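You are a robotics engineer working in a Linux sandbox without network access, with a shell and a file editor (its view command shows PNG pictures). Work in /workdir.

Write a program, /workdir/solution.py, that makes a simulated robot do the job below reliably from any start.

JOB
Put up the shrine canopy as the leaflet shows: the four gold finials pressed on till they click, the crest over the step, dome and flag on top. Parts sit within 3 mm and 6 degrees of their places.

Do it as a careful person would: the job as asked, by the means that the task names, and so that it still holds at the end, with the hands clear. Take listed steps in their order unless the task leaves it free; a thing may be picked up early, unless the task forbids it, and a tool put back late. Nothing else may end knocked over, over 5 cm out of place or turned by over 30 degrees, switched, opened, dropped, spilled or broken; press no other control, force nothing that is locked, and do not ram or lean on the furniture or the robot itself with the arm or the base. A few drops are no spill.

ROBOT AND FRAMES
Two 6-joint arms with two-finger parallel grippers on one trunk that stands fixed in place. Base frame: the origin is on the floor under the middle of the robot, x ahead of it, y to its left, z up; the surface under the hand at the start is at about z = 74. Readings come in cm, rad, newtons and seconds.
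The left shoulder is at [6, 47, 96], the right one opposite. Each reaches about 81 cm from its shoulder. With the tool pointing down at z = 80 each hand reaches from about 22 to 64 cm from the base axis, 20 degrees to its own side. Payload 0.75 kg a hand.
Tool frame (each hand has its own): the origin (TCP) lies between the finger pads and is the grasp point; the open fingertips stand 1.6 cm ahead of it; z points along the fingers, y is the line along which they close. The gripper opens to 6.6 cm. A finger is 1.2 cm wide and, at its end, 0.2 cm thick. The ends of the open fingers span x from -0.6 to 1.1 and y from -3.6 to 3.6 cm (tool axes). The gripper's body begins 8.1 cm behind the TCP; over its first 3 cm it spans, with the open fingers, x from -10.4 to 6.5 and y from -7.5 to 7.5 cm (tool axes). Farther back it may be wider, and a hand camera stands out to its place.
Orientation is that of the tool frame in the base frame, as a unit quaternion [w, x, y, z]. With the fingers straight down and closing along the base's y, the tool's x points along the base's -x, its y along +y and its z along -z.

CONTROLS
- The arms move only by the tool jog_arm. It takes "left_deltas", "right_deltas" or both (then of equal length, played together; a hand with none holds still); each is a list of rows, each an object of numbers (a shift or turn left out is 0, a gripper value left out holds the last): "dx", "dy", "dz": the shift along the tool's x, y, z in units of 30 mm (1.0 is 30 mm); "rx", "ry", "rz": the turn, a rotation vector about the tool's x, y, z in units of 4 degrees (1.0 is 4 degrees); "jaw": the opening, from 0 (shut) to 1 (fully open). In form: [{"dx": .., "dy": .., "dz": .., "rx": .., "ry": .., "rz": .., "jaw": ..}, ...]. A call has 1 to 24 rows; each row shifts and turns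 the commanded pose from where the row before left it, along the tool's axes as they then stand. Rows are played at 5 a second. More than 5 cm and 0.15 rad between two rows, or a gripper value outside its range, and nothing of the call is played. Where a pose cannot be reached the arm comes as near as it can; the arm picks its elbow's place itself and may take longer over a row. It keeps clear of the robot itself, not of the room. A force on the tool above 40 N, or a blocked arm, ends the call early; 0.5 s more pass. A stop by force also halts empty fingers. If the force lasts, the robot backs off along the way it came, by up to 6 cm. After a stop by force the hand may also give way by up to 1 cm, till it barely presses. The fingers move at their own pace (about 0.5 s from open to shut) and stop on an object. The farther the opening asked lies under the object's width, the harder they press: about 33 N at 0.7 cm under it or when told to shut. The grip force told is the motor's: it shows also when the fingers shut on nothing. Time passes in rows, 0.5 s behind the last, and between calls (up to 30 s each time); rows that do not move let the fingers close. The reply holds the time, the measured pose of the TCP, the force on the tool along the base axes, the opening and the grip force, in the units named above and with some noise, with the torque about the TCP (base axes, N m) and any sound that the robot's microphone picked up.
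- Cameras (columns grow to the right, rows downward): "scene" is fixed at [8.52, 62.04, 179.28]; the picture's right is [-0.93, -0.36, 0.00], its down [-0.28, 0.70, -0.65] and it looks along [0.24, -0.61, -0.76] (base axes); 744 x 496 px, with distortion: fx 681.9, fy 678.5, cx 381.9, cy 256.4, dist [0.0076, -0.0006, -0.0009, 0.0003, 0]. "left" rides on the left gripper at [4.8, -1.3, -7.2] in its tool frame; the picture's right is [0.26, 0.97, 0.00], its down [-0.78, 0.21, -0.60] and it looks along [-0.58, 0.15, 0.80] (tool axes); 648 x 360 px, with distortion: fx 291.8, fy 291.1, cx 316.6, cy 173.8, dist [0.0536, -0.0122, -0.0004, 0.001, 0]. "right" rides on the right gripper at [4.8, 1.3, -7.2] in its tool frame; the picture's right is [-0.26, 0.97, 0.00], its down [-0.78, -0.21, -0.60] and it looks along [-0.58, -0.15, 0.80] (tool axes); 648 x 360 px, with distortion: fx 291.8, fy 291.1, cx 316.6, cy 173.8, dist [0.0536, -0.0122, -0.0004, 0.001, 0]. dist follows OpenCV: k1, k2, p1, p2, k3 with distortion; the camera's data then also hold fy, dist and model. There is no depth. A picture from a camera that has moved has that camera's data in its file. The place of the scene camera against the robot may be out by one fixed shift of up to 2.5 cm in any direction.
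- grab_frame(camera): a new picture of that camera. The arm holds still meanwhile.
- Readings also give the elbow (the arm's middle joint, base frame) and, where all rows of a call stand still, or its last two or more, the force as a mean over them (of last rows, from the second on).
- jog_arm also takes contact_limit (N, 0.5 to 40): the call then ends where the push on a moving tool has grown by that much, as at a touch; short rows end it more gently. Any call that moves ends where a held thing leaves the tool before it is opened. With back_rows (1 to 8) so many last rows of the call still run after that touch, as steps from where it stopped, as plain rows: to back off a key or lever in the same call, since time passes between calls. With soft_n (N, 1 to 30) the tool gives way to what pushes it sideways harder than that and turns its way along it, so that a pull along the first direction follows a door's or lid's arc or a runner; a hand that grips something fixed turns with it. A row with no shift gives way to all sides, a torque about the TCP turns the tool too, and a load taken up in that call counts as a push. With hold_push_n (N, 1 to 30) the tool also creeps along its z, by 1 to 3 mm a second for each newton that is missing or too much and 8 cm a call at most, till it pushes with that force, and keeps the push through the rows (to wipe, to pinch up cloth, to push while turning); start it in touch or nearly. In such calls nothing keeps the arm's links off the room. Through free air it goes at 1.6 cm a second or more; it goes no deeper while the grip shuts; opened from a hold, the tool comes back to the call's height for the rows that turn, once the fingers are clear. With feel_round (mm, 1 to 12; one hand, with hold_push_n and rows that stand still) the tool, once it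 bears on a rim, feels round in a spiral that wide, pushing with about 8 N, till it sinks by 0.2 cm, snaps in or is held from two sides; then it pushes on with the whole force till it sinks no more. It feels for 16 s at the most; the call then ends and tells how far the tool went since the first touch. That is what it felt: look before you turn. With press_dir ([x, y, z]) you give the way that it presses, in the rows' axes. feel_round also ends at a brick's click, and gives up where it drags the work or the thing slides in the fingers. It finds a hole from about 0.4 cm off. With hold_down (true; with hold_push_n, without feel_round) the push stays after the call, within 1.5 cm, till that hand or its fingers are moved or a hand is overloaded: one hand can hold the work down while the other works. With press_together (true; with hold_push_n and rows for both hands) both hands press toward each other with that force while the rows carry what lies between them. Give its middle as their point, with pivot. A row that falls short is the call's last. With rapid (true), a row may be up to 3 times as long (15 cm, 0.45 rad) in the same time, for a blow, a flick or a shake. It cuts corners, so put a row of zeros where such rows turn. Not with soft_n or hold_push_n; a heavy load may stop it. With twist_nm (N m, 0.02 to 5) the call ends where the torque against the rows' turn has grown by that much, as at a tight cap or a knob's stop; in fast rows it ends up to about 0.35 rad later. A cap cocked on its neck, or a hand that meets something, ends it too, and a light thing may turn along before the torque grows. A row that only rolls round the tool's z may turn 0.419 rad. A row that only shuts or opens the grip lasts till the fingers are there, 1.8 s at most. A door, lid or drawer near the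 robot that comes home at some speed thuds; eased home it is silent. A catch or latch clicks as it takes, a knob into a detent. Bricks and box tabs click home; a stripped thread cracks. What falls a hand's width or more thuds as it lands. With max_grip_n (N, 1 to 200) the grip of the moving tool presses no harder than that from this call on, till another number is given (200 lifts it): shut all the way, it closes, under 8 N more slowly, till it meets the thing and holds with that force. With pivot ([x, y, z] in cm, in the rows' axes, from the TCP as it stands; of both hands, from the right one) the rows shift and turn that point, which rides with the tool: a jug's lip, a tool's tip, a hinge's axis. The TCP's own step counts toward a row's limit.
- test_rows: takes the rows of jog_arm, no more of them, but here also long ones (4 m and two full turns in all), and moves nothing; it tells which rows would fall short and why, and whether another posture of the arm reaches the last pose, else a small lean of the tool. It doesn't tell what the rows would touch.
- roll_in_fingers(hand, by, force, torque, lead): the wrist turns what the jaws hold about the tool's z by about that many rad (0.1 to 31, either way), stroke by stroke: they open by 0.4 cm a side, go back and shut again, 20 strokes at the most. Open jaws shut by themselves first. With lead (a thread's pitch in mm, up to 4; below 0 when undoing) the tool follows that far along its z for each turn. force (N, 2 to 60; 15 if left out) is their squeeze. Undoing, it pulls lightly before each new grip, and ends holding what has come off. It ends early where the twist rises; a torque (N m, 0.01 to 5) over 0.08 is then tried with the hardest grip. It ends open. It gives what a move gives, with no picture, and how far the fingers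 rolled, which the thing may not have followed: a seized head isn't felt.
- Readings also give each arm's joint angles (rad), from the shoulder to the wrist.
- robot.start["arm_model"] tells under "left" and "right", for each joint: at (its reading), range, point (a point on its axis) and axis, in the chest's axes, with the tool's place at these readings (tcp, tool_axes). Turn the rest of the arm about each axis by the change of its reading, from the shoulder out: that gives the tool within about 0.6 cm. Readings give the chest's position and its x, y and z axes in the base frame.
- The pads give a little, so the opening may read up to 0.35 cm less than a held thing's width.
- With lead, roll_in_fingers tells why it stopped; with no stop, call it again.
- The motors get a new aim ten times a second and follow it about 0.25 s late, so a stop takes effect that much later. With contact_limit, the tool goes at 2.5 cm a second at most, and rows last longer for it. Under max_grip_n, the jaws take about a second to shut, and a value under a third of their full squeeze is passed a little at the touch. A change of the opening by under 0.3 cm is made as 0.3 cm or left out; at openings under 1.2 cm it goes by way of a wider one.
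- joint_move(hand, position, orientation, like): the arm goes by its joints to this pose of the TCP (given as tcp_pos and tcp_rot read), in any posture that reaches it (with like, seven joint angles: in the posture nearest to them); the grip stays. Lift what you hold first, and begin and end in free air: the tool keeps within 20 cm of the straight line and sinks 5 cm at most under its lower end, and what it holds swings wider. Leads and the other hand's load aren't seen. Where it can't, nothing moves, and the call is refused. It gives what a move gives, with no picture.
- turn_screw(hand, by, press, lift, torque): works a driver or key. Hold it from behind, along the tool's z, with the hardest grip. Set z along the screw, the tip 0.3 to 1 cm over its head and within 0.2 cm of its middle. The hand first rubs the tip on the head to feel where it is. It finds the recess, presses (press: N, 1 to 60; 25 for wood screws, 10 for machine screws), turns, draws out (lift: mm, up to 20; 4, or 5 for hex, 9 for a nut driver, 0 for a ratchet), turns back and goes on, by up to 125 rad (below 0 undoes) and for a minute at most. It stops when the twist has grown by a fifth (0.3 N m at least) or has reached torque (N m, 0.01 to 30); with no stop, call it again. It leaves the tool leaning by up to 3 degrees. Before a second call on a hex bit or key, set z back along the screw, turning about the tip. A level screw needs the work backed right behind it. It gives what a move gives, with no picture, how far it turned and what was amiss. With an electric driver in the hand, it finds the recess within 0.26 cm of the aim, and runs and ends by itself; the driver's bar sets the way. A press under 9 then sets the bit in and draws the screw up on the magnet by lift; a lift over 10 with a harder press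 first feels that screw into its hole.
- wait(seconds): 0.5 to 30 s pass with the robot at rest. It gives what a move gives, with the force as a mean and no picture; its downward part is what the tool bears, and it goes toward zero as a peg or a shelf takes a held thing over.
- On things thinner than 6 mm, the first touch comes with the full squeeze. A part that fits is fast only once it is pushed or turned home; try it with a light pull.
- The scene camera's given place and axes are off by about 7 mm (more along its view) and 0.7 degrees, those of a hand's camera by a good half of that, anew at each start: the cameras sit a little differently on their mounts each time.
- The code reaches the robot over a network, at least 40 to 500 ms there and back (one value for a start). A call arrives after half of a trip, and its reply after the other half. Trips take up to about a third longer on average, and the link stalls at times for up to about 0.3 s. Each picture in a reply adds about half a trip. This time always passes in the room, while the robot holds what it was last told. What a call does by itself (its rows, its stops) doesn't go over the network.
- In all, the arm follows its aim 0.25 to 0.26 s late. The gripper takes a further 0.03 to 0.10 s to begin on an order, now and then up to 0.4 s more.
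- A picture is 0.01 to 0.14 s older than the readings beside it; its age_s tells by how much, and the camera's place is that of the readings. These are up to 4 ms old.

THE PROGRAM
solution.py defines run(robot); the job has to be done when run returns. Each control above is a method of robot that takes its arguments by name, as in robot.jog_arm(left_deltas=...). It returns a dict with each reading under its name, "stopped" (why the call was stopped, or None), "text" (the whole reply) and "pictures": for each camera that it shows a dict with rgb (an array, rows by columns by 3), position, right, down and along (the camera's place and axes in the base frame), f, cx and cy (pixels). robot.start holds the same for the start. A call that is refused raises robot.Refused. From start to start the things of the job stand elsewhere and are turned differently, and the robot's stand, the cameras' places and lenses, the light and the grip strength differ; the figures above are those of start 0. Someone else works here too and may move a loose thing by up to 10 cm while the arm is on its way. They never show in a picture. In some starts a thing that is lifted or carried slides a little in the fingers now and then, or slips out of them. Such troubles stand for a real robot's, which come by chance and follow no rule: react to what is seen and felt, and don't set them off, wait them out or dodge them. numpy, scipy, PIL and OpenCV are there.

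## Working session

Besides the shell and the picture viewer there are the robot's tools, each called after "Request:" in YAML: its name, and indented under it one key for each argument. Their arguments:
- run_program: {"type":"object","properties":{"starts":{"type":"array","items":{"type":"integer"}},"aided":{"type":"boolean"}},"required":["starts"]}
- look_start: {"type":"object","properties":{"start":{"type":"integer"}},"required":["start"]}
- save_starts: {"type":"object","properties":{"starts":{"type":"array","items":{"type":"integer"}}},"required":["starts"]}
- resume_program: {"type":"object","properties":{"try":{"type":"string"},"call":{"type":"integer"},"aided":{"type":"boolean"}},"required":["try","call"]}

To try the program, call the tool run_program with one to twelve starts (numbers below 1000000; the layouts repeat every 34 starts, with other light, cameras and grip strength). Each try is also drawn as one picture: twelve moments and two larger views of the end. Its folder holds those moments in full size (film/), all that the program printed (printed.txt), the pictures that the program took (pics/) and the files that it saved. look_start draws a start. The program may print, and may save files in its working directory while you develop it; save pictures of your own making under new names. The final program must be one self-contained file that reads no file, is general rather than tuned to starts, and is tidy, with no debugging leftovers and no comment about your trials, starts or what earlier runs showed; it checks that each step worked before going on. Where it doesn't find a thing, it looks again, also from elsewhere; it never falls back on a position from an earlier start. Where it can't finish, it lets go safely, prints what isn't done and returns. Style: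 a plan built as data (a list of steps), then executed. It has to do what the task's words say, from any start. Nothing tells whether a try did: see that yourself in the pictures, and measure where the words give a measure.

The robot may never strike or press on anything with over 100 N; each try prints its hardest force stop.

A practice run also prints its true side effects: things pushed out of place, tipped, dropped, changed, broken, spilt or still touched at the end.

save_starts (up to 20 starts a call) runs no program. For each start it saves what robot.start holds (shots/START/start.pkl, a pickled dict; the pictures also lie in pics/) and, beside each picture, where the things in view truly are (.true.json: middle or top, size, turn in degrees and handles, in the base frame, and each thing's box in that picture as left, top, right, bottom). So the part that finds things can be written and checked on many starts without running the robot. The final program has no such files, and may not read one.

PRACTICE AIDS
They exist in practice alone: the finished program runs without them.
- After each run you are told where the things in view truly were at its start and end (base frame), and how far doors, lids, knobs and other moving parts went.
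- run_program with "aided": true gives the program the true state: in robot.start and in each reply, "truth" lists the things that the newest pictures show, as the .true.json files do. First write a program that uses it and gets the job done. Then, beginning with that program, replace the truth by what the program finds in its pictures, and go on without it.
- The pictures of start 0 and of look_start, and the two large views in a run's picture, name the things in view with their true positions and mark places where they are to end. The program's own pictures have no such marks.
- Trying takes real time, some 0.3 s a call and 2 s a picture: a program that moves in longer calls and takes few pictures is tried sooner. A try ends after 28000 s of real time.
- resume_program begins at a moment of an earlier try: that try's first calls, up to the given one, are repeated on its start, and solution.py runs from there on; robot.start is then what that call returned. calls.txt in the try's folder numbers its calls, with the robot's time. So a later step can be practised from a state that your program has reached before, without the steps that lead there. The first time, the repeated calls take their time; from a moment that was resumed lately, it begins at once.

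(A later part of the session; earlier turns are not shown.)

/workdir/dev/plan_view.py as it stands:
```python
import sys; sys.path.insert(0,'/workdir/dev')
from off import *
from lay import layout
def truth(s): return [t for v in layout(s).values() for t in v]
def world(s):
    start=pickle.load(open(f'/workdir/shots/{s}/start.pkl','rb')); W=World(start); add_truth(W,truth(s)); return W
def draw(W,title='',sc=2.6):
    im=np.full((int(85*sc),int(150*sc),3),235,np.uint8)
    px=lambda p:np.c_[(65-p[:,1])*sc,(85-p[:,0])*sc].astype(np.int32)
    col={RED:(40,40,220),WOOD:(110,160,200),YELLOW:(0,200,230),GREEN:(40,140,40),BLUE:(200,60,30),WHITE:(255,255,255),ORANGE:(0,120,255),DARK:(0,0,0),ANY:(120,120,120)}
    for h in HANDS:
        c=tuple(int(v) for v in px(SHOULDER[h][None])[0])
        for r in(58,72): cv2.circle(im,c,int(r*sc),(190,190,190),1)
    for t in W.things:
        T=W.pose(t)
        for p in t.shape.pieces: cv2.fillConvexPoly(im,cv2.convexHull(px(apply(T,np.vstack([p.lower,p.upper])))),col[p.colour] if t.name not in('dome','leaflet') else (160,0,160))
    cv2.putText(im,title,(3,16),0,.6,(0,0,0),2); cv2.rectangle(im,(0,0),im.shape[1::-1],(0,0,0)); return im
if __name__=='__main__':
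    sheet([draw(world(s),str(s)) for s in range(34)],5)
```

```bash
cd /workdir && cat src/30_vision.py dev/ed.py dev/sum.py dev/st.py; ls runs | tail -30
```

```text
# ---------------------------------------------------------------- pictures

def colour_table():
    """For each RGB value (32 levels a channel), how well it fits each colour class."""
    levels = (np.indices((32, 32, 32)).reshape(3, -1).T * 8 + 4).astype(np.float32) / 255
    hue, sat, val = cv2.cvtColor(levels[None], cv2.COLOR_RGB2HSV)[0].T

    def above(value, edge, soft):
        return np.clip((value - edge) / soft + 0.5, 0, 1)

    def hues(low, high, soft=6):
        off = np.abs((hue - (low + high) / 2 + 180) % 360 - 180)
        return above(-off, (low - high) / 2, soft)

    table = np.ones((11, len(hue)), np.float32)
    table[RED] = hues(-22, 13) * above(sat, 0.16, 0.1) * above(val, 0.33, 0.15)
    table[ORANGE] = hues(12, 43) * (0.6 * above(sat, 0.17, 0.1) + 0.4 * above(sat, 0.62, 0.12)) * above(val, 0.4, 0.15)
    table[ORANGE] = np.maximum(table[ORANGE], 0.6 * hues(12, 66) * above(sat, 0.08, 0.06) * above(val, 0.93, 0.06))
    table[YELLOW] = hues(33, 68) * above(sat, 0.3, 0.15) * above(val, 0.25, 0.1)
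    table[GREEN] = hues(80, 170, 15) * above(sat, 0.14, 0.1) * above(val, 0.1, 0.06)
    table[BLUE] = hues(200, 255, 15) * above(sat, 0.25, 0.15) * above(val, 0.14, 0.08)
    table[WOOD] = hues(13, 38) * above(sat, 0.2, 0.1) * above(-sat, -0.66, 0.1) * above(val, 0.2, 0.1)
    table[WHITE] = above(-sat, -0.24, 0.12) * above(val, 0.36, 0.1)
    table[DARK] = above(-val, -0.62, 0.2)
    table[ROBOT] = above(-val, -0.33, 0.1) * above(-sat * val, -0.09, 0.05)
    table[GLARE] = above(val, 0.86, 0.1) * above(-sat, -0.45, 0.2)
    return table


COLOUR_TABLE = colour_table()


def colour_code(rgb):
    level = np.minimum(rgb, 255).astype(np.int32) >> 3
    return level[..., 0] << 10 | level[..., 1] << 5 | level[..., 2]


class Lens:
    """Projection of a hand camera, and its given place in the tool frame."""

    def __init__(self, picture, tool):
        self.focal = np.array([picture["f"], picture.get("fy", picture["f"])])
        self.centre = np.array([picture["cx"], picture["cy"]])
        self.dist = np.array(picture.get("dist", np.zeros(5)), float)
        self.size = np.array(picture["rgb"].shape[1::-1])
        self.mount = inv(tool) @ camera_pose(picture)

    def project(self, points):
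        flat = np.clip(points[..., :2] / np.maximum(points[..., 2:], 1e-3), -1.6, 1.6)
        x, y = flat[..., 0], flat[..., 1]
        r2, (k1, k2, p1, p2) = x * x + y * y, self.dist[:4]
        gain = 1 + k1 * r2 + k2 * r2 * r2 + 2 * p1 * y + 2 * p2 * x
        return np.stack([x * gain + p2 * r2, y * gain + p1 * r2], -1) * self.focal + self.centre

    def rays(self, pixels):
        """Directions, scaled to a depth of 1."""
        rays = np.c_[(pixels - self.centre) / self.focal, np.ones(len(pixels))]
        for _ in range(4):
            rays[:, :2] += (pixels - self.project(rays)) / self.focal
        return rays

    def inside(self, pixels, border=4):
        return ((pixels > border) & (pixels < self.size - 1 - border)).all(-1)


def camera_pose(picture):
    left, _, right = np.linalg.svd(np.array([picture["right"], picture["down"], picture["along"]], float).T)
    pose = shift(picture["position"])
    pose[:3, :3] = left @ right
    return pose


class View:
    """A picture, with its colour cast taken out by the grey that it shows."""

    def __init__(self, hand, lens, rgb):
        self.hand, self.lens = hand, lens
        some = rgb[::4, ::4].reshape(-1, 3).astype(np.float32)
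        top, low = some.max(1), some.min(1)
        grey = some[(top - low < 0.24 * top) & (low > 80) & (top < 235)]
        gain = np.ones(3, np.float32)
        if len(grey) > 300:
            gain = np.median(grey.mean(1, keepdims=True) / grey, axis=0)
        image = rgb.astype(np.float32)
        self.image = image * (gain + np.maximum(0, 1 - gain) * np.clip((image - 225) / 30, 0, 1))
        half = cv2.resize(self.image, None, fx=0.5, fy=0.5, interpolation=cv2.INTER_AREA)
        self.colours = COLOUR_TABLE.T[colour_code(half)]
        self.colours[..., WHITE] *= half.max(2) / 255
        self.colours[..., DARK] = 1 - half.max(2) / 255
        self.colours[..., ROBOT] = 0
        self.blurred = cache(lambda blur: cv2.GaussianBlur(self.colours, (0, 0), blur / 2))

    def sample(self, pixels):
        return cv2.remap(self.image, pixels.astype(np.float32), None, cv2.INTER_LINEAR,
                         borderMode=cv2.BORDER_REPLICATE)

    def search(self, pixels, normals, sides, moves, count):
        """Seek the draw of unit normals, each moving the edge points, that suits their colours best."""
        _, sizes, ways = np.linalg.svd(moves.reshape(2 * len(moves), -1), full_matrices=False)
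        sizes, ways = sizes[:8] / np.sqrt(len(moves)) + 1e-6, ways[:8]
        moves, best, reach = moves @ ways.T, np.zeros(len(ways)), sizes[0]
        while True:
            blur = 7.0 if reach > 16 else 3.5 if reach > 5 else 1.8
            draws = best + np.vstack([0 * best, RNG.normal(size=(count, len(best))) * np.minimum(1, reach / sizes)])
            places, score = pixels + np.tensordot(draws, moves, (1, 2)), 0
            for sign in (-1, 1):
                cells = np.clip(places + sign * blur * normals, 0, self.lens.size - 1).astype(np.int32) // 2
                at = (cells[..., 1] * self.colours.shape[1] + cells[..., 0]) * len(COLOUR_TABLE)
                score += sign * (self.blurred(blur).take(at + sides[:, 1]) - self.blurred(blur).take(at + sides[:, 0])).mean(1)
            pick = (score - 0.003 * (draws ** 2).sum(1)).argmax()
            best, reach = draws[pick], reach / 2
            if reach < 1.5:
                return best @ ways, score[pick]

    def find_edges(self, pixels, normals, sides, reach):
        """Offsets along the normals to edges between the expected colours; NaN if none."""
        steps = np.arange(-2 * int(reach.max() + 4), 2 * int(reach.max() + 4) + 1) / 2
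        line = pixels[:, None] + steps[:, None] * normals[:, None]
        along = normals[:, None, ::-1] * (0.8, -0.8)
        profile = (self.sample(line - along) + self.sample(line) + self.sample(line + along)) / 3
        codes, offsets = colour_code(profile), steps[4:-4]
        contrast = norm(profile[:, 6:-2] - profile[:, 2:-6], axis=2)
        fit = np.ones(contrast.shape, np.float32)
        for colour, here, there in ((sides[:, :1], codes[:, :-8], codes[:, 8:]),
                                    (sides[:, 1:], codes[:, 8:], codes[:, :-8])):
            fit *= np.maximum(COLOUR_TABLE[np.where(colour == ROBOT, ANY, colour), here],
                              0.35 * COLOUR_TABLE[GLARE, here] * (colour != DARK))
            fit *= 1 - np.isin(colour, (RED, YELLOW, GREEN, BLUE)) * 0.8 * COLOUR_TABLE[colour, there]
            fit *= 1 - np.isin(colour, (ANY, WHITE)) * COLOUR_TABLE[ROBOT, here]
        nearness = np.exp(-0.5 * (offsets / reach[:, None]) ** 2) * (np.abs(offsets) <= reach[:, None])
        best, rows = (contrast * fit * nearness).argmax(1), np.arange(len(pixels))
        window = profile[rows[:, None], best[:, None] + np.arange(9)]
        step = window[:, -1] - window[:, 0]
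        share = ((window - window[:, :1]) * step[:, None]).sum(2) / ((step * step).sum(1, keepdims=True) + 1e-6)
        fine = 1.75 - 0.5 * share[:, 1:-1].sum(1)
        good = (contrast[rows, best] > 10) & (fit[rows, best] > 0.15) & (np.abs(fine) < 1.0)
        return np.where(good, offsets[best] + fine, np.nan)


class Scene:
    """Placed shapes, pooled for ray casts from the origin or, as hulls, for distance tests."""

    def __init__(self, placed, hulls=False):
        planes, balls = [], []
        for shape, pose in placed:
            own = shape.hulls if hulls else shape.planes
            normals = own[..., :3] @ pose[:3, :3].T
            planes.append(np.dstack([normals, own[..., 3] + normals @ pose[:3, 3]]))
            balls.append(np.c_[apply(pose, shape.balls[:, :3]), shape.balls[:, 3]])
        self.planes, self.balls = np.vstack(planes).astype(np.float32), np.vstack(balls).astype(np.float32)
        self.colours = np.concatenate([shape.colours for shape, _ in placed])
        self.solid = np.concatenate([shape.solid for shape, _ in placed])
        self.owners = np.concatenate([np.full(len(shape.colours), k) for k, (shape, _) in enumerate(placed)])

    def cast(self, rays):
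        """For each ray: its multiple at the first hit, the colour there and whose it is."""
        rays = rays.astype(np.float32)
        gap = (self.balls[:, :3] ** 2).sum(1) - self.balls[:, 3] ** 2
        ray, piece = np.nonzero(unit(rays) @ self.balls[:, :3].T >= np.where(gap > 0, np.sqrt(np.abs(gap)), -1e3))
        planes = self.planes[piece]
        slope = np.einsum("pfk,pk->pf", planes[..., :3], rays[ray]) + 1e-12
        cross = planes[..., 3] / slope
        enter, leave = np.where(slope < 0, cross, -np.inf).max(1), np.where(slope > 0, cross, np.inf).min(1)
        hits = np.nonzero((enter < leave) & (enter > 0))[0]
        hits = hits[np.argsort(-enter[hits])]
        depth, colour, owner = np.full(len(rays), np.inf), np.zeros(len(rays), int), np.full(len(rays), -1)
        depth[ray[hits]], colour[ray[hits]] = enter[hits], self.colours[piece[hits]]
        owner[ray[hits]] = self.owners[piece[hits]]
        return depth, colour, owner

    def room(self, balls, limit=3.0):
        """Least distance from each set of balls (..., n, 4) to the shapes, up to a limit."""
        flat = balls.reshape(-1, 4).astype(np.float32)
        out = np.full(len(flat), limit, np.float32)
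        low, high = flat[:, :3].min(0), flat[:, :3].max(0)
        apart = norm(self.balls[:, :3] - np.clip(self.balls[:, :3], low, high), axis=1)
        for owner in np.unique(self.owners[self.solid & (apart < self.balls[:, 3] + flat[:, 3].max() + limit)]):
            mine = np.nonzero(self.solid & (self.owners == owner))[0]
            middle = self.balls[mine, :3].mean(0)
            extent = (norm(self.balls[mine, :3] - middle, axis=1) + self.balls[mine, 3]).max()
            near = np.nonzero(norm(flat[:, :3] - middle, axis=1) < extent + flat[:, 3] + limit)[0]
            some = flat[near]
            for k in mine:
                close = np.nonzero(((some[:, :3] - self.balls[k, :3]) ** 2).sum(1)
                                   < (some[:, 3] + self.balls[k, 3] + limit) ** 2)[0]
                beyond = self.planes[k, :, :3] @ some[close, :3].T - self.planes[k, :, 3:]
                out[near[close]] = np.minimum(out[near[close]], beyond.max(0, initial=-np.inf) - some[close, 3])
        return out.reshape(balls.shape[:-1]).min(-1)


@dataclass
class Edges:
    """Edge points that a picture should show, in the frames of their things."""
    owners: np.ndarray
    points: np.ndarray
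    tangents: np.ndarray
    sides: np.ndarray

    def drawn(self, lens, placed):
        """Their pixels, their normals there, and how a twist of its thing moves each."""
        poses = np.array([pose for _, pose in placed])[self.owners]
        rot = poses[:, :3, :3]
        points = np.einsum("nij,nj->ni", rot, self.points) + poses[:, :3, 3]
        normals = edge_normals(lens, points, np.einsum("nij,nj->ni", rot, self.tangents))
        pixels = lens.project(points)
        slope = np.stack([lens.project(points + 0.01 * rot[:, :, k]) - pixels for k in range(3)], 2) / 0.01
        return pixels, normals, np.dstack([slope, np.cross(self.points[:, None], slope)])


def edge_normals(lens, points, tangents):
    along = unit(lens.project(points + 0.01 * tangents) - lens.project(points))
    return along[:, ::-1] * (1, -1)


def visible_edges(lens, placed, tracked):
    """Edges of the first `tracked` shapes, which are placed in the camera's frame."""
    found = []
    for k, (shape, pose) in enumerate(placed[:tracked]):
        planes = shape.planes.reshape(-1, 4)
        front = (planes[:, :3] @ inv(pose)[:3, 3] > planes[:, 3])[shape.faces]
        keep = np.where(shape.smooth, front[:, 0] != front[:, 1], front.any(1))
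        points, tangents = shape.points[keep], shape.tangents[keep]
        found.append(np.c_[np.full(len(points), k), points, tangents, apply(pose, points), tangents @ pose[:3, :3].T])
    found = np.vstack(found)
    found = found[(found[:, 9] > 2) & lens.inside(lens.project(found[:, 7:10]))]
    scene = Scene(placed)
    found = found[(1 - scene.cast(found[:, 7:10])[0]) * found[:, 9] < 0.06]
    cells = (lens.project(found[:, 7:10]) // 3).astype(int) @ (1, 1000)
    found = found[np.unique(cells, return_index=True)[1]]
    normals = edge_normals(lens, found[:, 7:10], found[:, 10:13]) / lens.focal
    rays = (found[:, 7:10] / found[:, 9:10])[:, None] + np.c_[normals, np.zeros(len(found))][:, None] * np.array(
        [-2.4, -0.6, 0.6, 2.4])[:, None]
    depth, colour, owner = (a.reshape(-1, 4) for a in scene.cast(rays.reshape(-1, 3)))
    own = owner == found[:, :1]
    keep = (colour[:, 0] == colour[:, 1]) & (colour[:, 2] == colour[:, 3]) & (own[:, 0] == own[:, 1]) & (own[:, 2] == own[:, 3])
    keep &= (colour[:, 1] != colour[:, 2]) & (own & (colour != ANY)).any(1)
    keep &= ~(~own & (depth < found[:, 9:10] - 1.0)).any(1)
    return Edges(found[keep, 0].astype(int), found[keep, 1:4], found[keep, 4:7], colour[keep, 1:3])


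def sub(path,a,b):
    path='/workdir/src/'+[f for f in __import__('os').listdir('/workdir/src') if f.startswith(path)][0]
    s=open(path).read(); assert s.count(a)==1,(path,a,s.count(a)); open(path,'w').write(s.replace(a,b))
def between(path,a,z,b):
    """replace from the start of text a up to (not including) text z"""
    path='/workdir/src/'+[f for f in __import__('os').listdir('/workdir/src') if f.startswith(path)][0]
    s=open(path).read(); assert s.count(a)==1,(path,a,s.count(a)); i=s.index(a); j=s.index(z,i+1) if z else len(s); open(path,'w').write(s[:i]+b+s[j:])
"""sum.py run: troubles and final truth check of each start of a run"""
import sys,glob,pickle,numpy as np,re
def check(T):
    g=lambda n:[t for t in T if t['name']==n]; p=g('canopy plinth')[0]; a=np.radians(p['yaw']); R=np.array([[np.cos(a),-np.sin(a)],[np.sin(a),np.cos(a)]])
    loc=lambda t:np.r_[R.T@(np.array(t['centre'][:2])-p['centre'][:2])-(0,.9),t['centre'][2]]
    C=[(x,y) for x in(-7.4,7.4) for y in(-5.9,5.9)]; bad=[]
    want=[('pillar',(x,y,83.2)) for x,y in C]+[('gold finial',(x,y,91.7)) for x,y in C]+[('back screen',(0,5.9,81.5)),('side railing',(7.4,0,78)),('side railing',(-7.4,0,78)),('canopy roof',(0,0,90.7)),('crest',(0,-6.8,91.6)),('dome',(0,0,94.3)),('saffron flag',(1.35,0,99.4))]
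    for n,w in want:
        ts=g(n)
        if not ts: bad.append(n+'?'); continue
        t=min(ts,key=lambda t:np.linalg.norm(loc(t)-w)); d=loc(t)-w
        if np.linalg.norm(d)>.27 or t['tilt']>3 or ('finial' in n and d[2]>.05): bad.append('%s%s'%(n.split()[-1],np.round(d,1)))
    f=g('saffron flag'); return bad,(f[0]['yaw']-p['yaw']) if f else None
for r in sorted(glob.glob('/workdir/runs/%s*'%sys.argv[1])):
    L=open(r+'/log.txt').read().split('\n'); step=''
    try:
        P=pickle.load(open(r+'/log.pkl','rb')); T=[rep['truth'] for _,_,rep in P if rep.get('truth')]
        res=check(T[-1]) if T else 'unaided'
    except Exception as e: res=repr(e)
    print('##',r.split('/')[-1],L[-2].strip()[:40],'bad,flagyaw',res)
    last=None
    for l in L:
        if '==' in l: step=l.split('==')[1].split(' t ')[0]
        if 'TROUBLE' in l or ('TEXT' in l and 'snap' not in l) or 'Error' in l:
            s=l.replace('!! TROUBLE ','').replace('fit bring ','')[:170]
            if s[5:]!=last: print('  ',s,'@'+step)
            last=s[5:]
"""load(run, file) -> a Builder in the state of a dump"""
import sys; sys.path.insert(0,'/workdir/dev')
from off import *
import lib
def load(run,f):
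    run=sorted(glob.glob('/workdir/runs/'+run+'*'))[0]; log=pickle.load(open(run+'/log.pkl','rb'))
    class R: start=log[0][2]
    B=Builder(R); undump(B,run+'/'+f+'.pkl'); return B,B.world,log
def truth_at(log,call,name):
    for n,k,rep in log[call::-1]:
        T=[t for t in rep.get('truth') or [] if name in t['name']]
        if T: return [(t['centre'],t['tilt'],t['yaw']) for t in T]
015_start30
015_start6
016_start18
017_start18
018_start18
019_start18
020_start18
021_start18
022_start18
023_start18
024_start0
024_start18
025_start22
025_start26
025_start27
025_start4
025_start6
025_start7
026_start4
027_start1
027_start10
027_start2
027_start3
027_start4
027_start5
027_start7
027_start8
028_start2
028_start5
028_start9
```

```bash
cd /workdir && for s in 7 3; do awk '/== back right finial/,/== crest/' runs/027_start$s/log.txt | cut -c1-190 | head -90; done
```

```text
 661 == back right finial t 874.7 cpu 116
 661 finial right 154 cost 1.4 15.0 [ 0.13 -0.13  2.03]
 687    tip [-0.06 -0.1   2.16] rot [ 0.85  0.86 -0.12] [8.2, 4.6, -1.1] 30/50 7/9 51/65 19/19
 690    tip [-0.01 -0.12  1.05] rot [-0.06  0.09 -0.08] [-9.8, -4.0, -0.9] 29/44 1/1 39/49 14/17
 696    tip [-0.07  0.01 -0.06] rot [ 0.95  0.92 -0.27] [1.7, 0.5, 7.1] 25/45 0/0 28/38 19/21
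 699    tip [-0.09 -0.1  -0.63] rot [ 1.11  1.02 -0.17] [2.9, -0.6, 5.6] 20/51 0/0 24/32 21/23
 699       press  [-0.09 -0.1  -0.63] [2.9, -0.6, 5.6] [([47.4, -27.1, 91.9], 2)]
 700       press  [-0.13  0.01 -0.8 ] [2.7, 1.3, 8.8] [([47.4, -27.0, 91.9], 3)]
 701       press  [-0.23  0.2  -0.9 ] [3.1, 1.5, 13.2] [([47.6, -27.0, 91.8], 3)]
 702 TEXT jog_arm heard: snap
 702       press heard: snap [-0.13  0.18 -1.02] [6.7, 3.8, 17.3] [([47.6, -27.1, 91.7], 1)]
 707    seated [-0.04  0.01  0.06  0.43 -1.    0.07] 27/54 3/7 [([47.5, -27.1, 91.7], 0)]
 707 == front right finial t 934.4 cpu 121
 707 finial right 53 cost 1.8 15.0 [-0.13 -0.13  2.03]
 732    tip [-0.2  -0.16  1.86] rot [-4.85  8.64 -0.32] [-1.1, -0.7, 0.7] 20/29 7/15 21/26 27/27
 735    tip [ 0.13 -0.06  1.08] rot [-0.12  0.05 -0.07] [-10.5, -6.6, -2.8] 20/32 7/20 34/37 29/30
 741    tip [-0.06 -0.07  0.05] rot [-1.44  0.71 -0.05] [9.5, 4.1, 18.0] 21/32 4/13 31/36 29/29
 744    tip [ 0.32  0.35 -0.19] rot [-0.64 -0.53 -0.28] [4.7, 1.1, 14.0] 31/32 1/9 10/30 23/29
 744       press  [ 0.32  0.35 -0.19] [4.7, 1.1, 14.0] [([35.3, -27.0, 92.5], 19)]
 745       press  [ 0.24  0.28 -0.55] [-8.8, -6.8, 15.2] [([35.4, -26.9, 92.1], 20)]
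 746       press  [ 0.05 -0.01 -0.67] [-7.6, -6.3, 18.3] [([35.6, -26.7, 92.1], 19)]
 747       press  [-0.11 -0.19 -1.13] [-5.3, -3.2, 19.1] [([35.9, -26.6, 92.1], 12)]
 748       press  [-0.1  -0.2  -1.16] [4.9, 2.0, 30.5] [([35.9, -26.5, 92.1], 11)]
 752 TEXT jog_arm stopped in row 2 (right hand): the held thing left the tool; the commanded pose is now the measured one
 752 !! TROUBLE stopped in row 2 (right hand): the held thing left the tool; the commanded pose is now the measured one | fit bring run press jaws call
 768    confirm finial [False, False]
 786    confirm finial [None, False, None, True]
 786 finial right 374 cost 1.6 0.0 [0.   0.   2.05]
 806    tip [0.19 0.05 2.03] rot [ 0.35 -0.09  0.54] [-4.1, -3.2, 0.1] 18/34 9/20 64/83 26/29
 809    tip [-0.01 -0.02  1.13] rot [ 0.04 -0.11  0.32] [1.8, 1.7, 4.5] 16/32 9/15 58/68 25/26
 815    tip [0.14 0.23 0.04] rot [-0.54 -1.36  0.24] [3.9, 1.5, 15.9] 18/34 7/11 55/65 26/27
 819    tip [0.1  0.09 1.04] rot [-0.04 -0.42  0.13] [-10.1, -5.2, -1.9] 16/27 7/16 51/66 29/29
 825    tip [ 0.07 -0.03 -0.21] rot [-0.3  -1.14  0.5 ] [2.9, 0.6, 4.8] 15/30 7/10 40/55 29/29
 825       press  [ 0.07 -0.03 -0.21] [2.9, 0.6, 4.8] [([35.6, -26.9, 92.4], 2)]
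 826       press  [-0.07 -0.   -0.76] [1.1, 0.9, 5.1] [([35.5, -26.9, 91.9], 2)]
 827       press  [ 0.07 -0.05 -0.84] [3.6, 1.3, 14.4] [([35.6, -26.8, 91.8], 3)]
 828 TEXT jog_arm heard: snap
 828       press heard: snap [ 0.2  -0.09 -0.93] [5.5, 3.5, 20.6] [([35.7, -26.8, 91.7], 1)]
 833    seated [-0.1   0.28 -0.09  3.77  0.18  0.05] 29/45 7/26 [([35.7, -26.8, 91.7], 0)]
 833 == back left finial t 1118.1 cpu 155
 833 finial right 173 cost 2.1 30.0 [ 0.3  -0.17  1.96]
 860    tip [-0.08  0.03  2.07] rot [-0.05  0.91  0.11] [8.3, 5.9, -1.6] 34/59 10/24 29/31 0/0
 863    tip [ 0.04 -0.22  1.99] rot [1.09 2.63 0.15] [3.4, 1.4, 5.3] 29/61 15/20 30/32 0/0
 867    tip [-0.27  0.02  0.6 ] rot [1.65 3.58 0.75] [2.5, 2.9, 13.1] 4/49 5/15 26/28 0/0
 867 !! TROUBLE the finial is not where it was | fit bring run enter measure insist
 880    confirm finial [None, None, None, None]
 880    spots 695 58 [1.17 1.35 1.39 1.51 1.72]
 880    spot costs [1.17 1.32 1.38 1.41 1.52 1.76 2.45 3.11]
 899    confirm finial [True, True]
 899 finial right 156 cost 1.9 30.0 [ 0.25 -0.25  1.96]
 921    tip [-0.32  0.09  2.28] rot [ 1.28  1.44 -0.59] [7.2, 5.5, -1.9] 27/55 14/28 30/33 0/0
 924    tip [-0.14 -0.16  1.15] rot [ 0.01  0.21 -0.1 ] [-11.4, -7.9, -1.3] 28/57 10/24 26/30 0/0
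 930    tip [-0.18  0.02 -0.06] rot [ 0.96  1.05 -0.12] [2.4, 0.6, 7.1] 22/50 12/18 28/30 0/0
 934    tip [-0.17 -0.21  1.05] rot [-0.33 -0.26  0.41] [-5.4, -4.3, 1.4] 27/54 15/29 24/28 0/0
 940    tip [-0.13  0.02 -0.02] rot [0.37 0.14 0.31] [3.2, 1.0, 6.4] 21/51 10/16 23/26 0/0
 943    tip [-0.02 -0.13 -0.59] rot [0.3  0.28 0.28] [2.4, 1.9, 4.5] 22/57 8/12 22/23 0/0
 943       press  [-0.02 -0.13 -0.59] [2.4, 1.9, 4.5] [([47.6, -12.2, 91.9], 1)]
 944       press  [-0.08  0.05 -0.83] [-0.4, 0.8, 8.4] [([47.7, -12.1, 91.8], 1)]
 945       press  [-0.23  0.22 -0.86] [2.6, 2.0, 12.3] [([47.8, -12.0, 91.8], 1)]
 946       press  [-0.24  0.25 -0.89] [7.4, 5.3, 15.4] [([47.8, -12.0, 91.8], 2)]
 947 TEXT jog_arm heard: snap
 947       press heard: snap [-0.06  0.12 -0.98] [9.0, 6.6, 16.9] [([47.7, -12.2, 91.7], 0)]
 952    seated [-0.01  0.04  0.1  -0.32 -1.67 -0.02] 30/63 21/27 [([47.8, -12.2, 91.7], 0)]
 952 == front left finial t 1278.4 cpu 172
 952 finial left 343 cost 3.1 30.0 [-0.17  0.3   1.96]
 974    tip [ 0.04 -0.15  1.49] rot [-0.18 -0.41  0.05] [0.5, -0.7, 2.3] 18/34 17/23 113/161 134/175
 977    tip [ 0.04 -0.11  1.08] rot [ 0.03 -0.47  0.29] [6.7, -14.6, 2.8] 19/40 12/19 107/162 126/171
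 983    tip [-0.05 -0.34  0.34] rot [-0.58 -0.33  0.39] [-1.5, 2.8, -0.8] 12/31 11/16 93/149 133/174
 986    tip [-0.06 -0.01 -0.77] rot [-0.05  0.19  0.36] [8.4, -20.0, 6.8] 8/42 10/21 65/107 125/166
 986 !! TROUBLE the finial is not where it was | fit bring run enter measure insist
 993 REFUSED joint_move it found no way there; nothing moved
 998    confirm finial [True, True]
1011    tip [ 0.02 -0.12  1.92] rot [-2.73 -2.79 -0.02] [-6.1, 11.0, 0.6] 22/38 19/23 108/170 136/171
1014    tip [ 0.25 -0.45  0.8 ] rot [ 0.65 -0.54 -0.39] [-11.9, 22.2, -4.4] 27/39 4/20 85/156 144/177
1020    tip [-0.01 -0.11 -0.39] rot [ 0.55 -0.88 -0.49] [8.4, -15.2, 3.9] 13/36 5/22 29/115 102/171
1020       press  [-0.01 -0.11 -0.39] [8.4, -15.2, 3.9] [([35.6, -11.9, 92.6], 3)]
1021       press  [ 0.01 -0.06 -0.45] [10.3, -19.5, 7.1] [([35.6, -11.9, 92.6], 2)]
1022       press  [-0.01 -0.05 -0.47] [9.4, -19.2, 8.7] [([35.5, -11.9, 92.6], 2)]
1023       press  [ 0.04 -0.12 -0.49] [11.3, -18.3, 10.0] [([35.6, -11.9, 92.5], 1)]
1024       press  [-0.05  0.03 -0.9 ] [2.0, -4.2, 3.0] [([35.5, -11.8, 92.1], 1)]
1025       press  [ 0.04 -0.03 -1.16] [6.5, -11.7, 8.7] [([35.6, -11.8, 91.9], 1)]
1026       press  [ 0.11 -0.16 -1.17] [7.2, -13.0, 11.7] [([35.6, -11.9, 91.8], 1)]
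1027       press  [ 0.11 -0.1  -1.19] [8.9, -15.8, 13.2] [([35.6, -11.8, 91.8], 1)]
1028       press  [ 0.05 -0.   -1.16] [8.8, -16.4, 14.8] [([35.5, -11.7, 91.8], 1)]
1029       press  [ 0.07 -0.11 -1.16] [8.5, -14.0, 16.3] [([35.6, -11.8, 91.8], 2)]
1030 TEXT jog_arm heard: snap
1030       press heard: snap [ 0.13 -0.08 -1.27] [9.1, -15.5, 17.2] [([35.6, -11.8, 91.7], 2)]
1035    seated [-0.06 -0.05  0.12 -0.8  -0.42  0.04] 31/61 18/35 [([35.8, -11.9, 91.7], 1)]
1035 == crest t 1396.3 cpu 184
 539 == back right finial t 689.3 cpu 95
 539 finial right 122 cost 2.8 30.0 [ 0.09 -0.34  1.96]
 565    tip [0.02 0.03 2.14] rot [-0.4  -0.18 -0.36] [8.0, 5.2, -2.1] 24/43 9/13 58/64 128/141
 568    tip [-0.03  0.06  1.1 ] rot [-0.44  0.11  0.14] [2.8, 3.0, 5.3] 26/42 13/15 54/66 125/143
 572    tip [ 0.01  0.01 -0.5 ] rot [-0.28  0.23  0.14] [1.7, 2.3, 6.6] 24/43 9/11 36/46 128/143
 572       press  [ 0.01  0.01 -0.5 ] [1.7, 2.3, 6.6] [([47.1, -22.5, 92.1], 0)]
 573       press  [-0.08  0.08 -0.79] [1.9, 0.5, 8.0] [([47.2, -22.4, 91.8], 0)]
 574       press  [-0.13  0.27 -0.81] [4.8, 2.7, 12.1] [([47.4, -22.3, 91.8], 1)]
 575       press  [-0.14  0.3  -0.85] [6.8, 5.2, 15.6] [([47.4, -22.3, 91.8], 1)]
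 576 TEXT jog_arm heard: snap
 576       press heard: snap [-0.08  0.13 -0.91] [7.2, 5.5, 16.9] [([47.2, -22.4, 91.7], 1)]
 581    seated [-0.01  0.08  0.07  0.25  0.29 -0.04] 28/60 26/38 [([47.1, -22.4, 91.7], 0)]
 581 == front right finial t 741.4 cpu 98
 581 finial right 142 cost 3.9 45.0 [ 0.25 -0.43  1.84]
 607    tip [-0.23  0.26  1.91] rot [ 2.46  1.45 -0.27] [-0.4, -0.3, 1.7] 22/27 4/8 9/9 149/187
 610    tip [ 0.04 -0.02  1.2 ] rot [ 0.28 -0.01 -0.12] [13.3, 13.5, -0.5] 21/27 9/12 11/13 167/192
 616    tip [-0.04 -0.33  0.21] rot [-1.23 -0.26 -0.37] [5.1, 6.7, 3.6] 22/30 4/8 18/18 157/185
 619    tip [-0.13 -0.14  0.03] rot [-1.46  0.2  -0.5 ] [11.6, 11.1, 15.4] 22/29 8/9 15/15 155/184
 623    tip [-0.09 -0.16  1.26] rot [ 0.14  0.65 -0.15] [-3.9, -4.4, 0.9] 21/27 9/11 3/13 148/193
 628    tip [-0.11  0.04 -0.47] rot [-0.2   0.69 -0.17] [2.7, 1.8, 4.1] 25/30 3/6 17/17 131/177
 628       press  [-0.11  0.04 -0.47] [2.7, 1.8, 4.1] [([35.2, -22.3, 92.3], 9)]
 629       press  [-0.05  0.11 -0.88] [2.0, 0.5, 6.3] [([35.2, -22.3, 92.0], 9)]
 630       press  [-0.    0.09 -0.95] [1.7, 0.3, 11.7] [([35.1, -22.2, 91.9], 8)]
 631       press  [-0.03  0.03 -0.98] [-3.1, -2.9, 16.4] [([35.2, -22.2, 91.9], 8)]
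 632       press  [-0.04 -0.1  -1.07] [-0.9, -2.7, 21.0] [([35.3, -22.2, 91.8], 6)]
 633 TEXT jog_arm heard: snap
 633       press heard: snap [ 0.02 -0.15 -1.16] [4.9, 6.7, 31.2] [([35.3, -22.1, 91.7], 1)]
 638    seated [-0.02  0.02  0.01 -1.37 -0.37 -0.15] 35/47 15/33 [([35.3, -22.1, 91.7], 0)]
 638 == back left finial t 811.1 cpu 102
 638 finial left 175 cost 3.2 45.0 [ 0.43 -0.25  1.84]
 662    tip [ 0.06 -0.2   1.61] rot [-2.06 -1.7   0.22] [-0.4, 0.3, 3.6] 32/59 20/21 111/129 34/36
 665    tip [0.   0.01 1.15] rot [-0.34  0.28 -0.4 ] [11.9, -19.8, 0.1] 31/57 18/20 110/126 28/30
 671    tip [ 0.06 -0.03 -0.09] rot [ 0.6   1.08 -0.14] [7.6, -12.2, 1.4] 28/54 13/14 85/98 29/30
 674    tip [-0.02  0.01 -0.03] rot [ 0.49  1.07 -0.14] [4.2, -7.2, 2.1] 24/52 15/17 82/104 25/26
 678    tip [ 0.07 -0.06  0.9 ] rot [-0.07  0.1   0.01] [-11.1, 17.3, -1.2] 31/56 17/20 112/128 30/31
 684    tip [-0.23  0.14  0.09] rot [0.01 0.71 0.53] [3.3, -2.7, 5.0] 24/52 17/20 94/113 27/28
 688    tip [0.14 0.09 1.08] rot [ 0.03 -0.09 -0.1 ] [0.7, -3.5, 4.4] 26/54 15/16 112/130 30/31
 692    tip [-0.08  0.02 -0.12] rot [ 0.19  0.5  -0.08] [3.1, -5.4, 7.0] 22/52 15/18 84/101 26/26
 692       press  [-0.08  0.02 -0.12] [3.1, -5.4, 7.0] [([47.5, -7.6, 92.6], 1)]
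 693       press  [-0.07 -0.08 -0.79] [1.8, -5.1, 6.6] [([47.5, -7.6, 91.8], 1)]
 694       press  [-0.16 -0.04 -0.8 ] [4.2, -7.0, 9.5] [([47.5, -7.6, 91.8], 2)]
 695       press  [-0.25 -0.   -0.84] [4.8, -6.8, 10.2] [([47.5, -7.7, 91.8], 2)]
 696       press  [-0.14  0.04 -0.87] [7.5, -10.8, 12.3] [([47.4, -7.6, 91.8], 2)]
 697       press  [-0.15  0.1  -0.88] [7.6, -10.6, 14.7] [([47.4, -7.7, 91.8], 3)]
 698       press  [-0.09  0.06 -0.85] [7.5, -10.9, 15.3] [([47.3, -7.6, 91.8], 3)]
 699 TEXT jog_arm heard: snap
 699       press heard: snap [-0.09  0.04 -0.91] [7.9, -9.3, 17.6] [([47.3, -7.6, 91.7], 2)]
 704    seated [-0.01  0.03  0.09  1.91  0.53  0.12] 34/66 16/33 [([47.4, -7.6, 91.7], 0)]
 704 == front left finial t 891.1 cpu 105
 704 finial left 3 cost 2.2 30.0 [-0.35  0.    1.96]
 728    tip [-0.02 -0.01  1.64] rot [-0.09 -0.92 -0.39] [0.1, 0.4, 4.2] 16/26 11/17 108/130 123/175
 731    tip [-0.13 -0.02  0.92] rot [0.   0.55 0.07] [-8.6, 16.3, -2.9] 13/26 10/15 99/125 118/174
 737    tip [ 0.16 -0.04 -0.06] rot [-0.04 -1.24 -0.  ] [2.8, -5.3, 8.1] 13/33 8/16 86/111 114/165
 741    tip [ 0.15 -0.07  1.34] rot [-0.3  -0.23 -0.15] [-2.3, 4.7, 0.6] 18/29 10/18 94/126 115/167
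 745    tip [ 0.09 -0.05 -0.48] rot [-0.63 -0.42 -0.02] [1.8, -3.6, 4.4] 13/38 7/14 76/98 105/159
 745       press  [ 0.09 -0.05 -0.48] [1.8, -3.6, 4.4] [([35.6, -7.5, 92.1], 1)]
 746       press  [ 0.15  0.03 -0.79] [3.6, -5.9, 7.7] [([35.6, -7.5, 91.8], 1)]
 747       press  [ 0.28  0.06 -0.77] [6.0, -11.4, 12.3] [([35.7, -7.5, 91.8], 0)]
 748       press  [ 0.12  0.05 -0.81] [5.6, -11.5, 13.2] [([35.6, -7.4, 91.8], 0)]
 749       press  [ 0.15  0.03 -0.81] [5.5, -10.7, 15.3] [([35.6, -7.4, 91.8], 1)]
 750 TEXT jog_arm heard: snap
 750       press heard: snap [ 0.11  0.02 -0.88] [5.2, -11.1, 16.3] [([35.5, -7.3, 91.7], 1)]
 755    seated [ 0.03 -0.04  0.09 -0.31  0.64 -0.06] 29/63 17/32 [([35.5, -7.4, 91.7], 0)]
 755 == crest t 956.4 cpu 112
```

```bash
cd /workdir && cat dev/mock.py; cat tmp/x2.py | head -60
```

```text
"""mock.py starts...: plays the plan without physics or pictures"""
import sys; sys.path.insert(0,'/workdir/dev')
from plan_view import *
import lib
NOISE=float(os.environ.get('NOISE',1))
def lying_dome(W,s):
    d=[t for t in truth(s) if t['name']=='dome']
    if d and d[0]['tilt']>20:
        d=d[0]; poses,_=list(resting_poses('dome'))[1]
        W.put(W.named('dome'),shift(d['centre'][0],d['centre'][1],TABLE)@turn(2,d['yaw']*DEG)@poses[0],None,SEATED)
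    f=[t for t in truth(s) if t['name']=='saffron flag']
    if W.named('flag').lost:
        c=f[0]['centre'] if f else (W.trays_x(),-60,0); W.put(W.named('flag'),shift(c[0],c[1],75.4),None,SEATED)
class Mock(Builder):
    def __init__(s,n):
        s.rng=np.random.default_rng(n); var,n=divmod(n,100)
        class R: start=pickle.load(open(f'/workdir/shots/{n}/start.pkl','rb'))
        super().__init__(R); add_truth(s.world,truth(n)); lying_dome(s.world,n); s.surveyed=True; s.notes=[]; W=s.world
        f=W.named('flag')
        if var%2 and lean_of(f.pose)>1: c=shift(1.35,0,2.05); f.pose=f.pose@c@turn(2,np.pi)@inv(c)
        s.backdrop=shift(max(W.trays_x()+17,*(W.named(k).pose[0,3]+8 for k in('flag','dome'))),0,TABLE); s.moves=0
        for h in HANDS: W.joints[h]=HOME[h]; s.aim[h]=HOME[h]
    def call(s,*a,**k): pass
    def aims(s,hand,P): return [(p,p) for p in P]
    def swing(s,hand,aim): s.aim[hand]=s.world.joints[hand]=aim; s.moves+=1
    def play(s,hand,aims,pause=1): s.aim[hand]=s.world.joints[hand]=aims[-1]
    def relax(s,hand): pass
    def jaws(s,hand,gap): s.world.gap[hand]=gap if gap else s.want
    def grip(s,hand,part,grasp,width):
        s.want=width-.1; n=s.rng.normal(size=6)*(.1,0,.1,0,1.5*DEG,0)*NOISE; return from_twist(n)@super().grip(hand,part,grasp,width)
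    snaps=property(lambda s:s.rng.random()+s.moves,lambda s,v:None)
    def look(s,*h): s.sights=[{}]
    def shows(s,t): return True
    def find(s,t): pass
    def watch(s,*a,**k):
        if not os.environ.get('FAST'): super().watch(*a,**k)
    def pick(s,hand,part,lean,index): s.notes.append('%s%s%d'%(part.name[:2],hand[0].upper(),np.degrees(lean_of(grasps_of(part.name).tools[index]@DOWN)).round())); super().pick(hand,part,lean,index)
    def hand_over(s,*a):
        r=super().hand_over(*a); s.notes.append('>' if r else 'x'); return r
    def draw(s,b,*a): s.notes.append('DRAW-'+b.name[:2]); super().draw(b,*a)
    def set_down(s,*a): s.notes.append('DOWN'); super().set_down(*a)
if os.environ.get('V'): lib.log=lambda *a:any(k in str(a[0]) for k in os.environ['V'].split(',')) and print(*a)
if __name__=='__main__':
  for n in map(int,sys.argv[1:]):
    M=Mock(n); t0=time.process_time(); lib.Builder=lambda r:M; lib.print=lambda *a:(lambda t:t in M.notes or M.notes.append(t))('[%s]'%' '.join(a).replace('no grasp leads from the','nograsp').replace('to its place','')[:60])
    try: lib._run(None)
    except Exception: traceback.print_exc()
    print(n,'cpu %.0f'%(time.process_time()-t0),M.moves,' '.join(M.notes).replace('[The shrine canopy is up.]','OK')[:600],flush=True)

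def step_c(R,hand,step,thr=-0.4,which=(0,1,1,0,0,0)):
    q=R.world.joints[hand]; aim=R.aim[hand]
    goal=solve(hand,shift(step)@forward(hand,q),q)[0]; dq=goal-q
    mid,half=friction_band(hand,q); way=np.clip(dq/0.003,-1,1); b=np.clip((q-aim-mid)/half,-1,1)
    slack=np.where(np.sign(way)*b>thr,(np.sign(way)+b)*half*np.abs(way),0)*np.array(which)
    base=solve(hand,shift(step)@forward(hand,aim),aim)[0]
    R.play(hand,[aim+slack,base+slack])
def _run(robot):
    R=Rig(robot); W=R.world; P=pickle.load(open('/workdir/tmp/postures.pkl','rb')); rng=np.random.default_rng(int(abs(robot.start['left_tcp_pos'][0])*100)); out=[]
    for h in HANDS: R.park(h)
    for i in rng.permutation(len(P))[:14]:
        h,q=P[i]; T=forward(h,q); T[2,3]=max(T[2,3],97); q,c=solve(h,T,q)
        try:
            if c>2: continue
            R.park(OTHER[h]); R.travel(h,q)
            for m in rng.permutation(list('ABCDE')*2):
                R.glide(h,shift(rng.normal(0,.25,3)*(1,1,0)+(0,0,2.5))@T@from_twist(np.r_[0,0,0,rng.normal(0,1.5*DEG,3)]))
                R.glide(h,shift(0,0,1.1)@T); o=T[:3,3]+rng.normal(0,.08,3)*(1,1,0); now=lambda:W.tool(h)[:3,3]-o; n0=len(SPY[0].log)
                def go(z,m=m):
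                    s=np.minimum(-now()+(0,0,z),(9,9,0))
                    if m in'AE': R.nudge(h,s)
                    elif m=='B': R.glide(h,shift(s)@W.tool(h))
                    elif m=='C': step_c(R,h,s)
                    elif m=='D': step_c(R,h,s,which=(1,1,1,1,1,1))
                if m=='E': R.glide(h,shift(-now()+(0,0,.75))@W.tool(h))
                for z in (.65,.45,.35) if m=='A' else (.5,.3) if m=='E' else (.7,.35):
                    if m!='A' or norm(now()[:2])>.06 or now()[2]>.9: go(z)
                a=now(); go(-.15); out.append((m,h,i,*a,*now()))
        except Trouble as t: log(t)
    pickle.dump(out,open('out.pkl','wb'))
```

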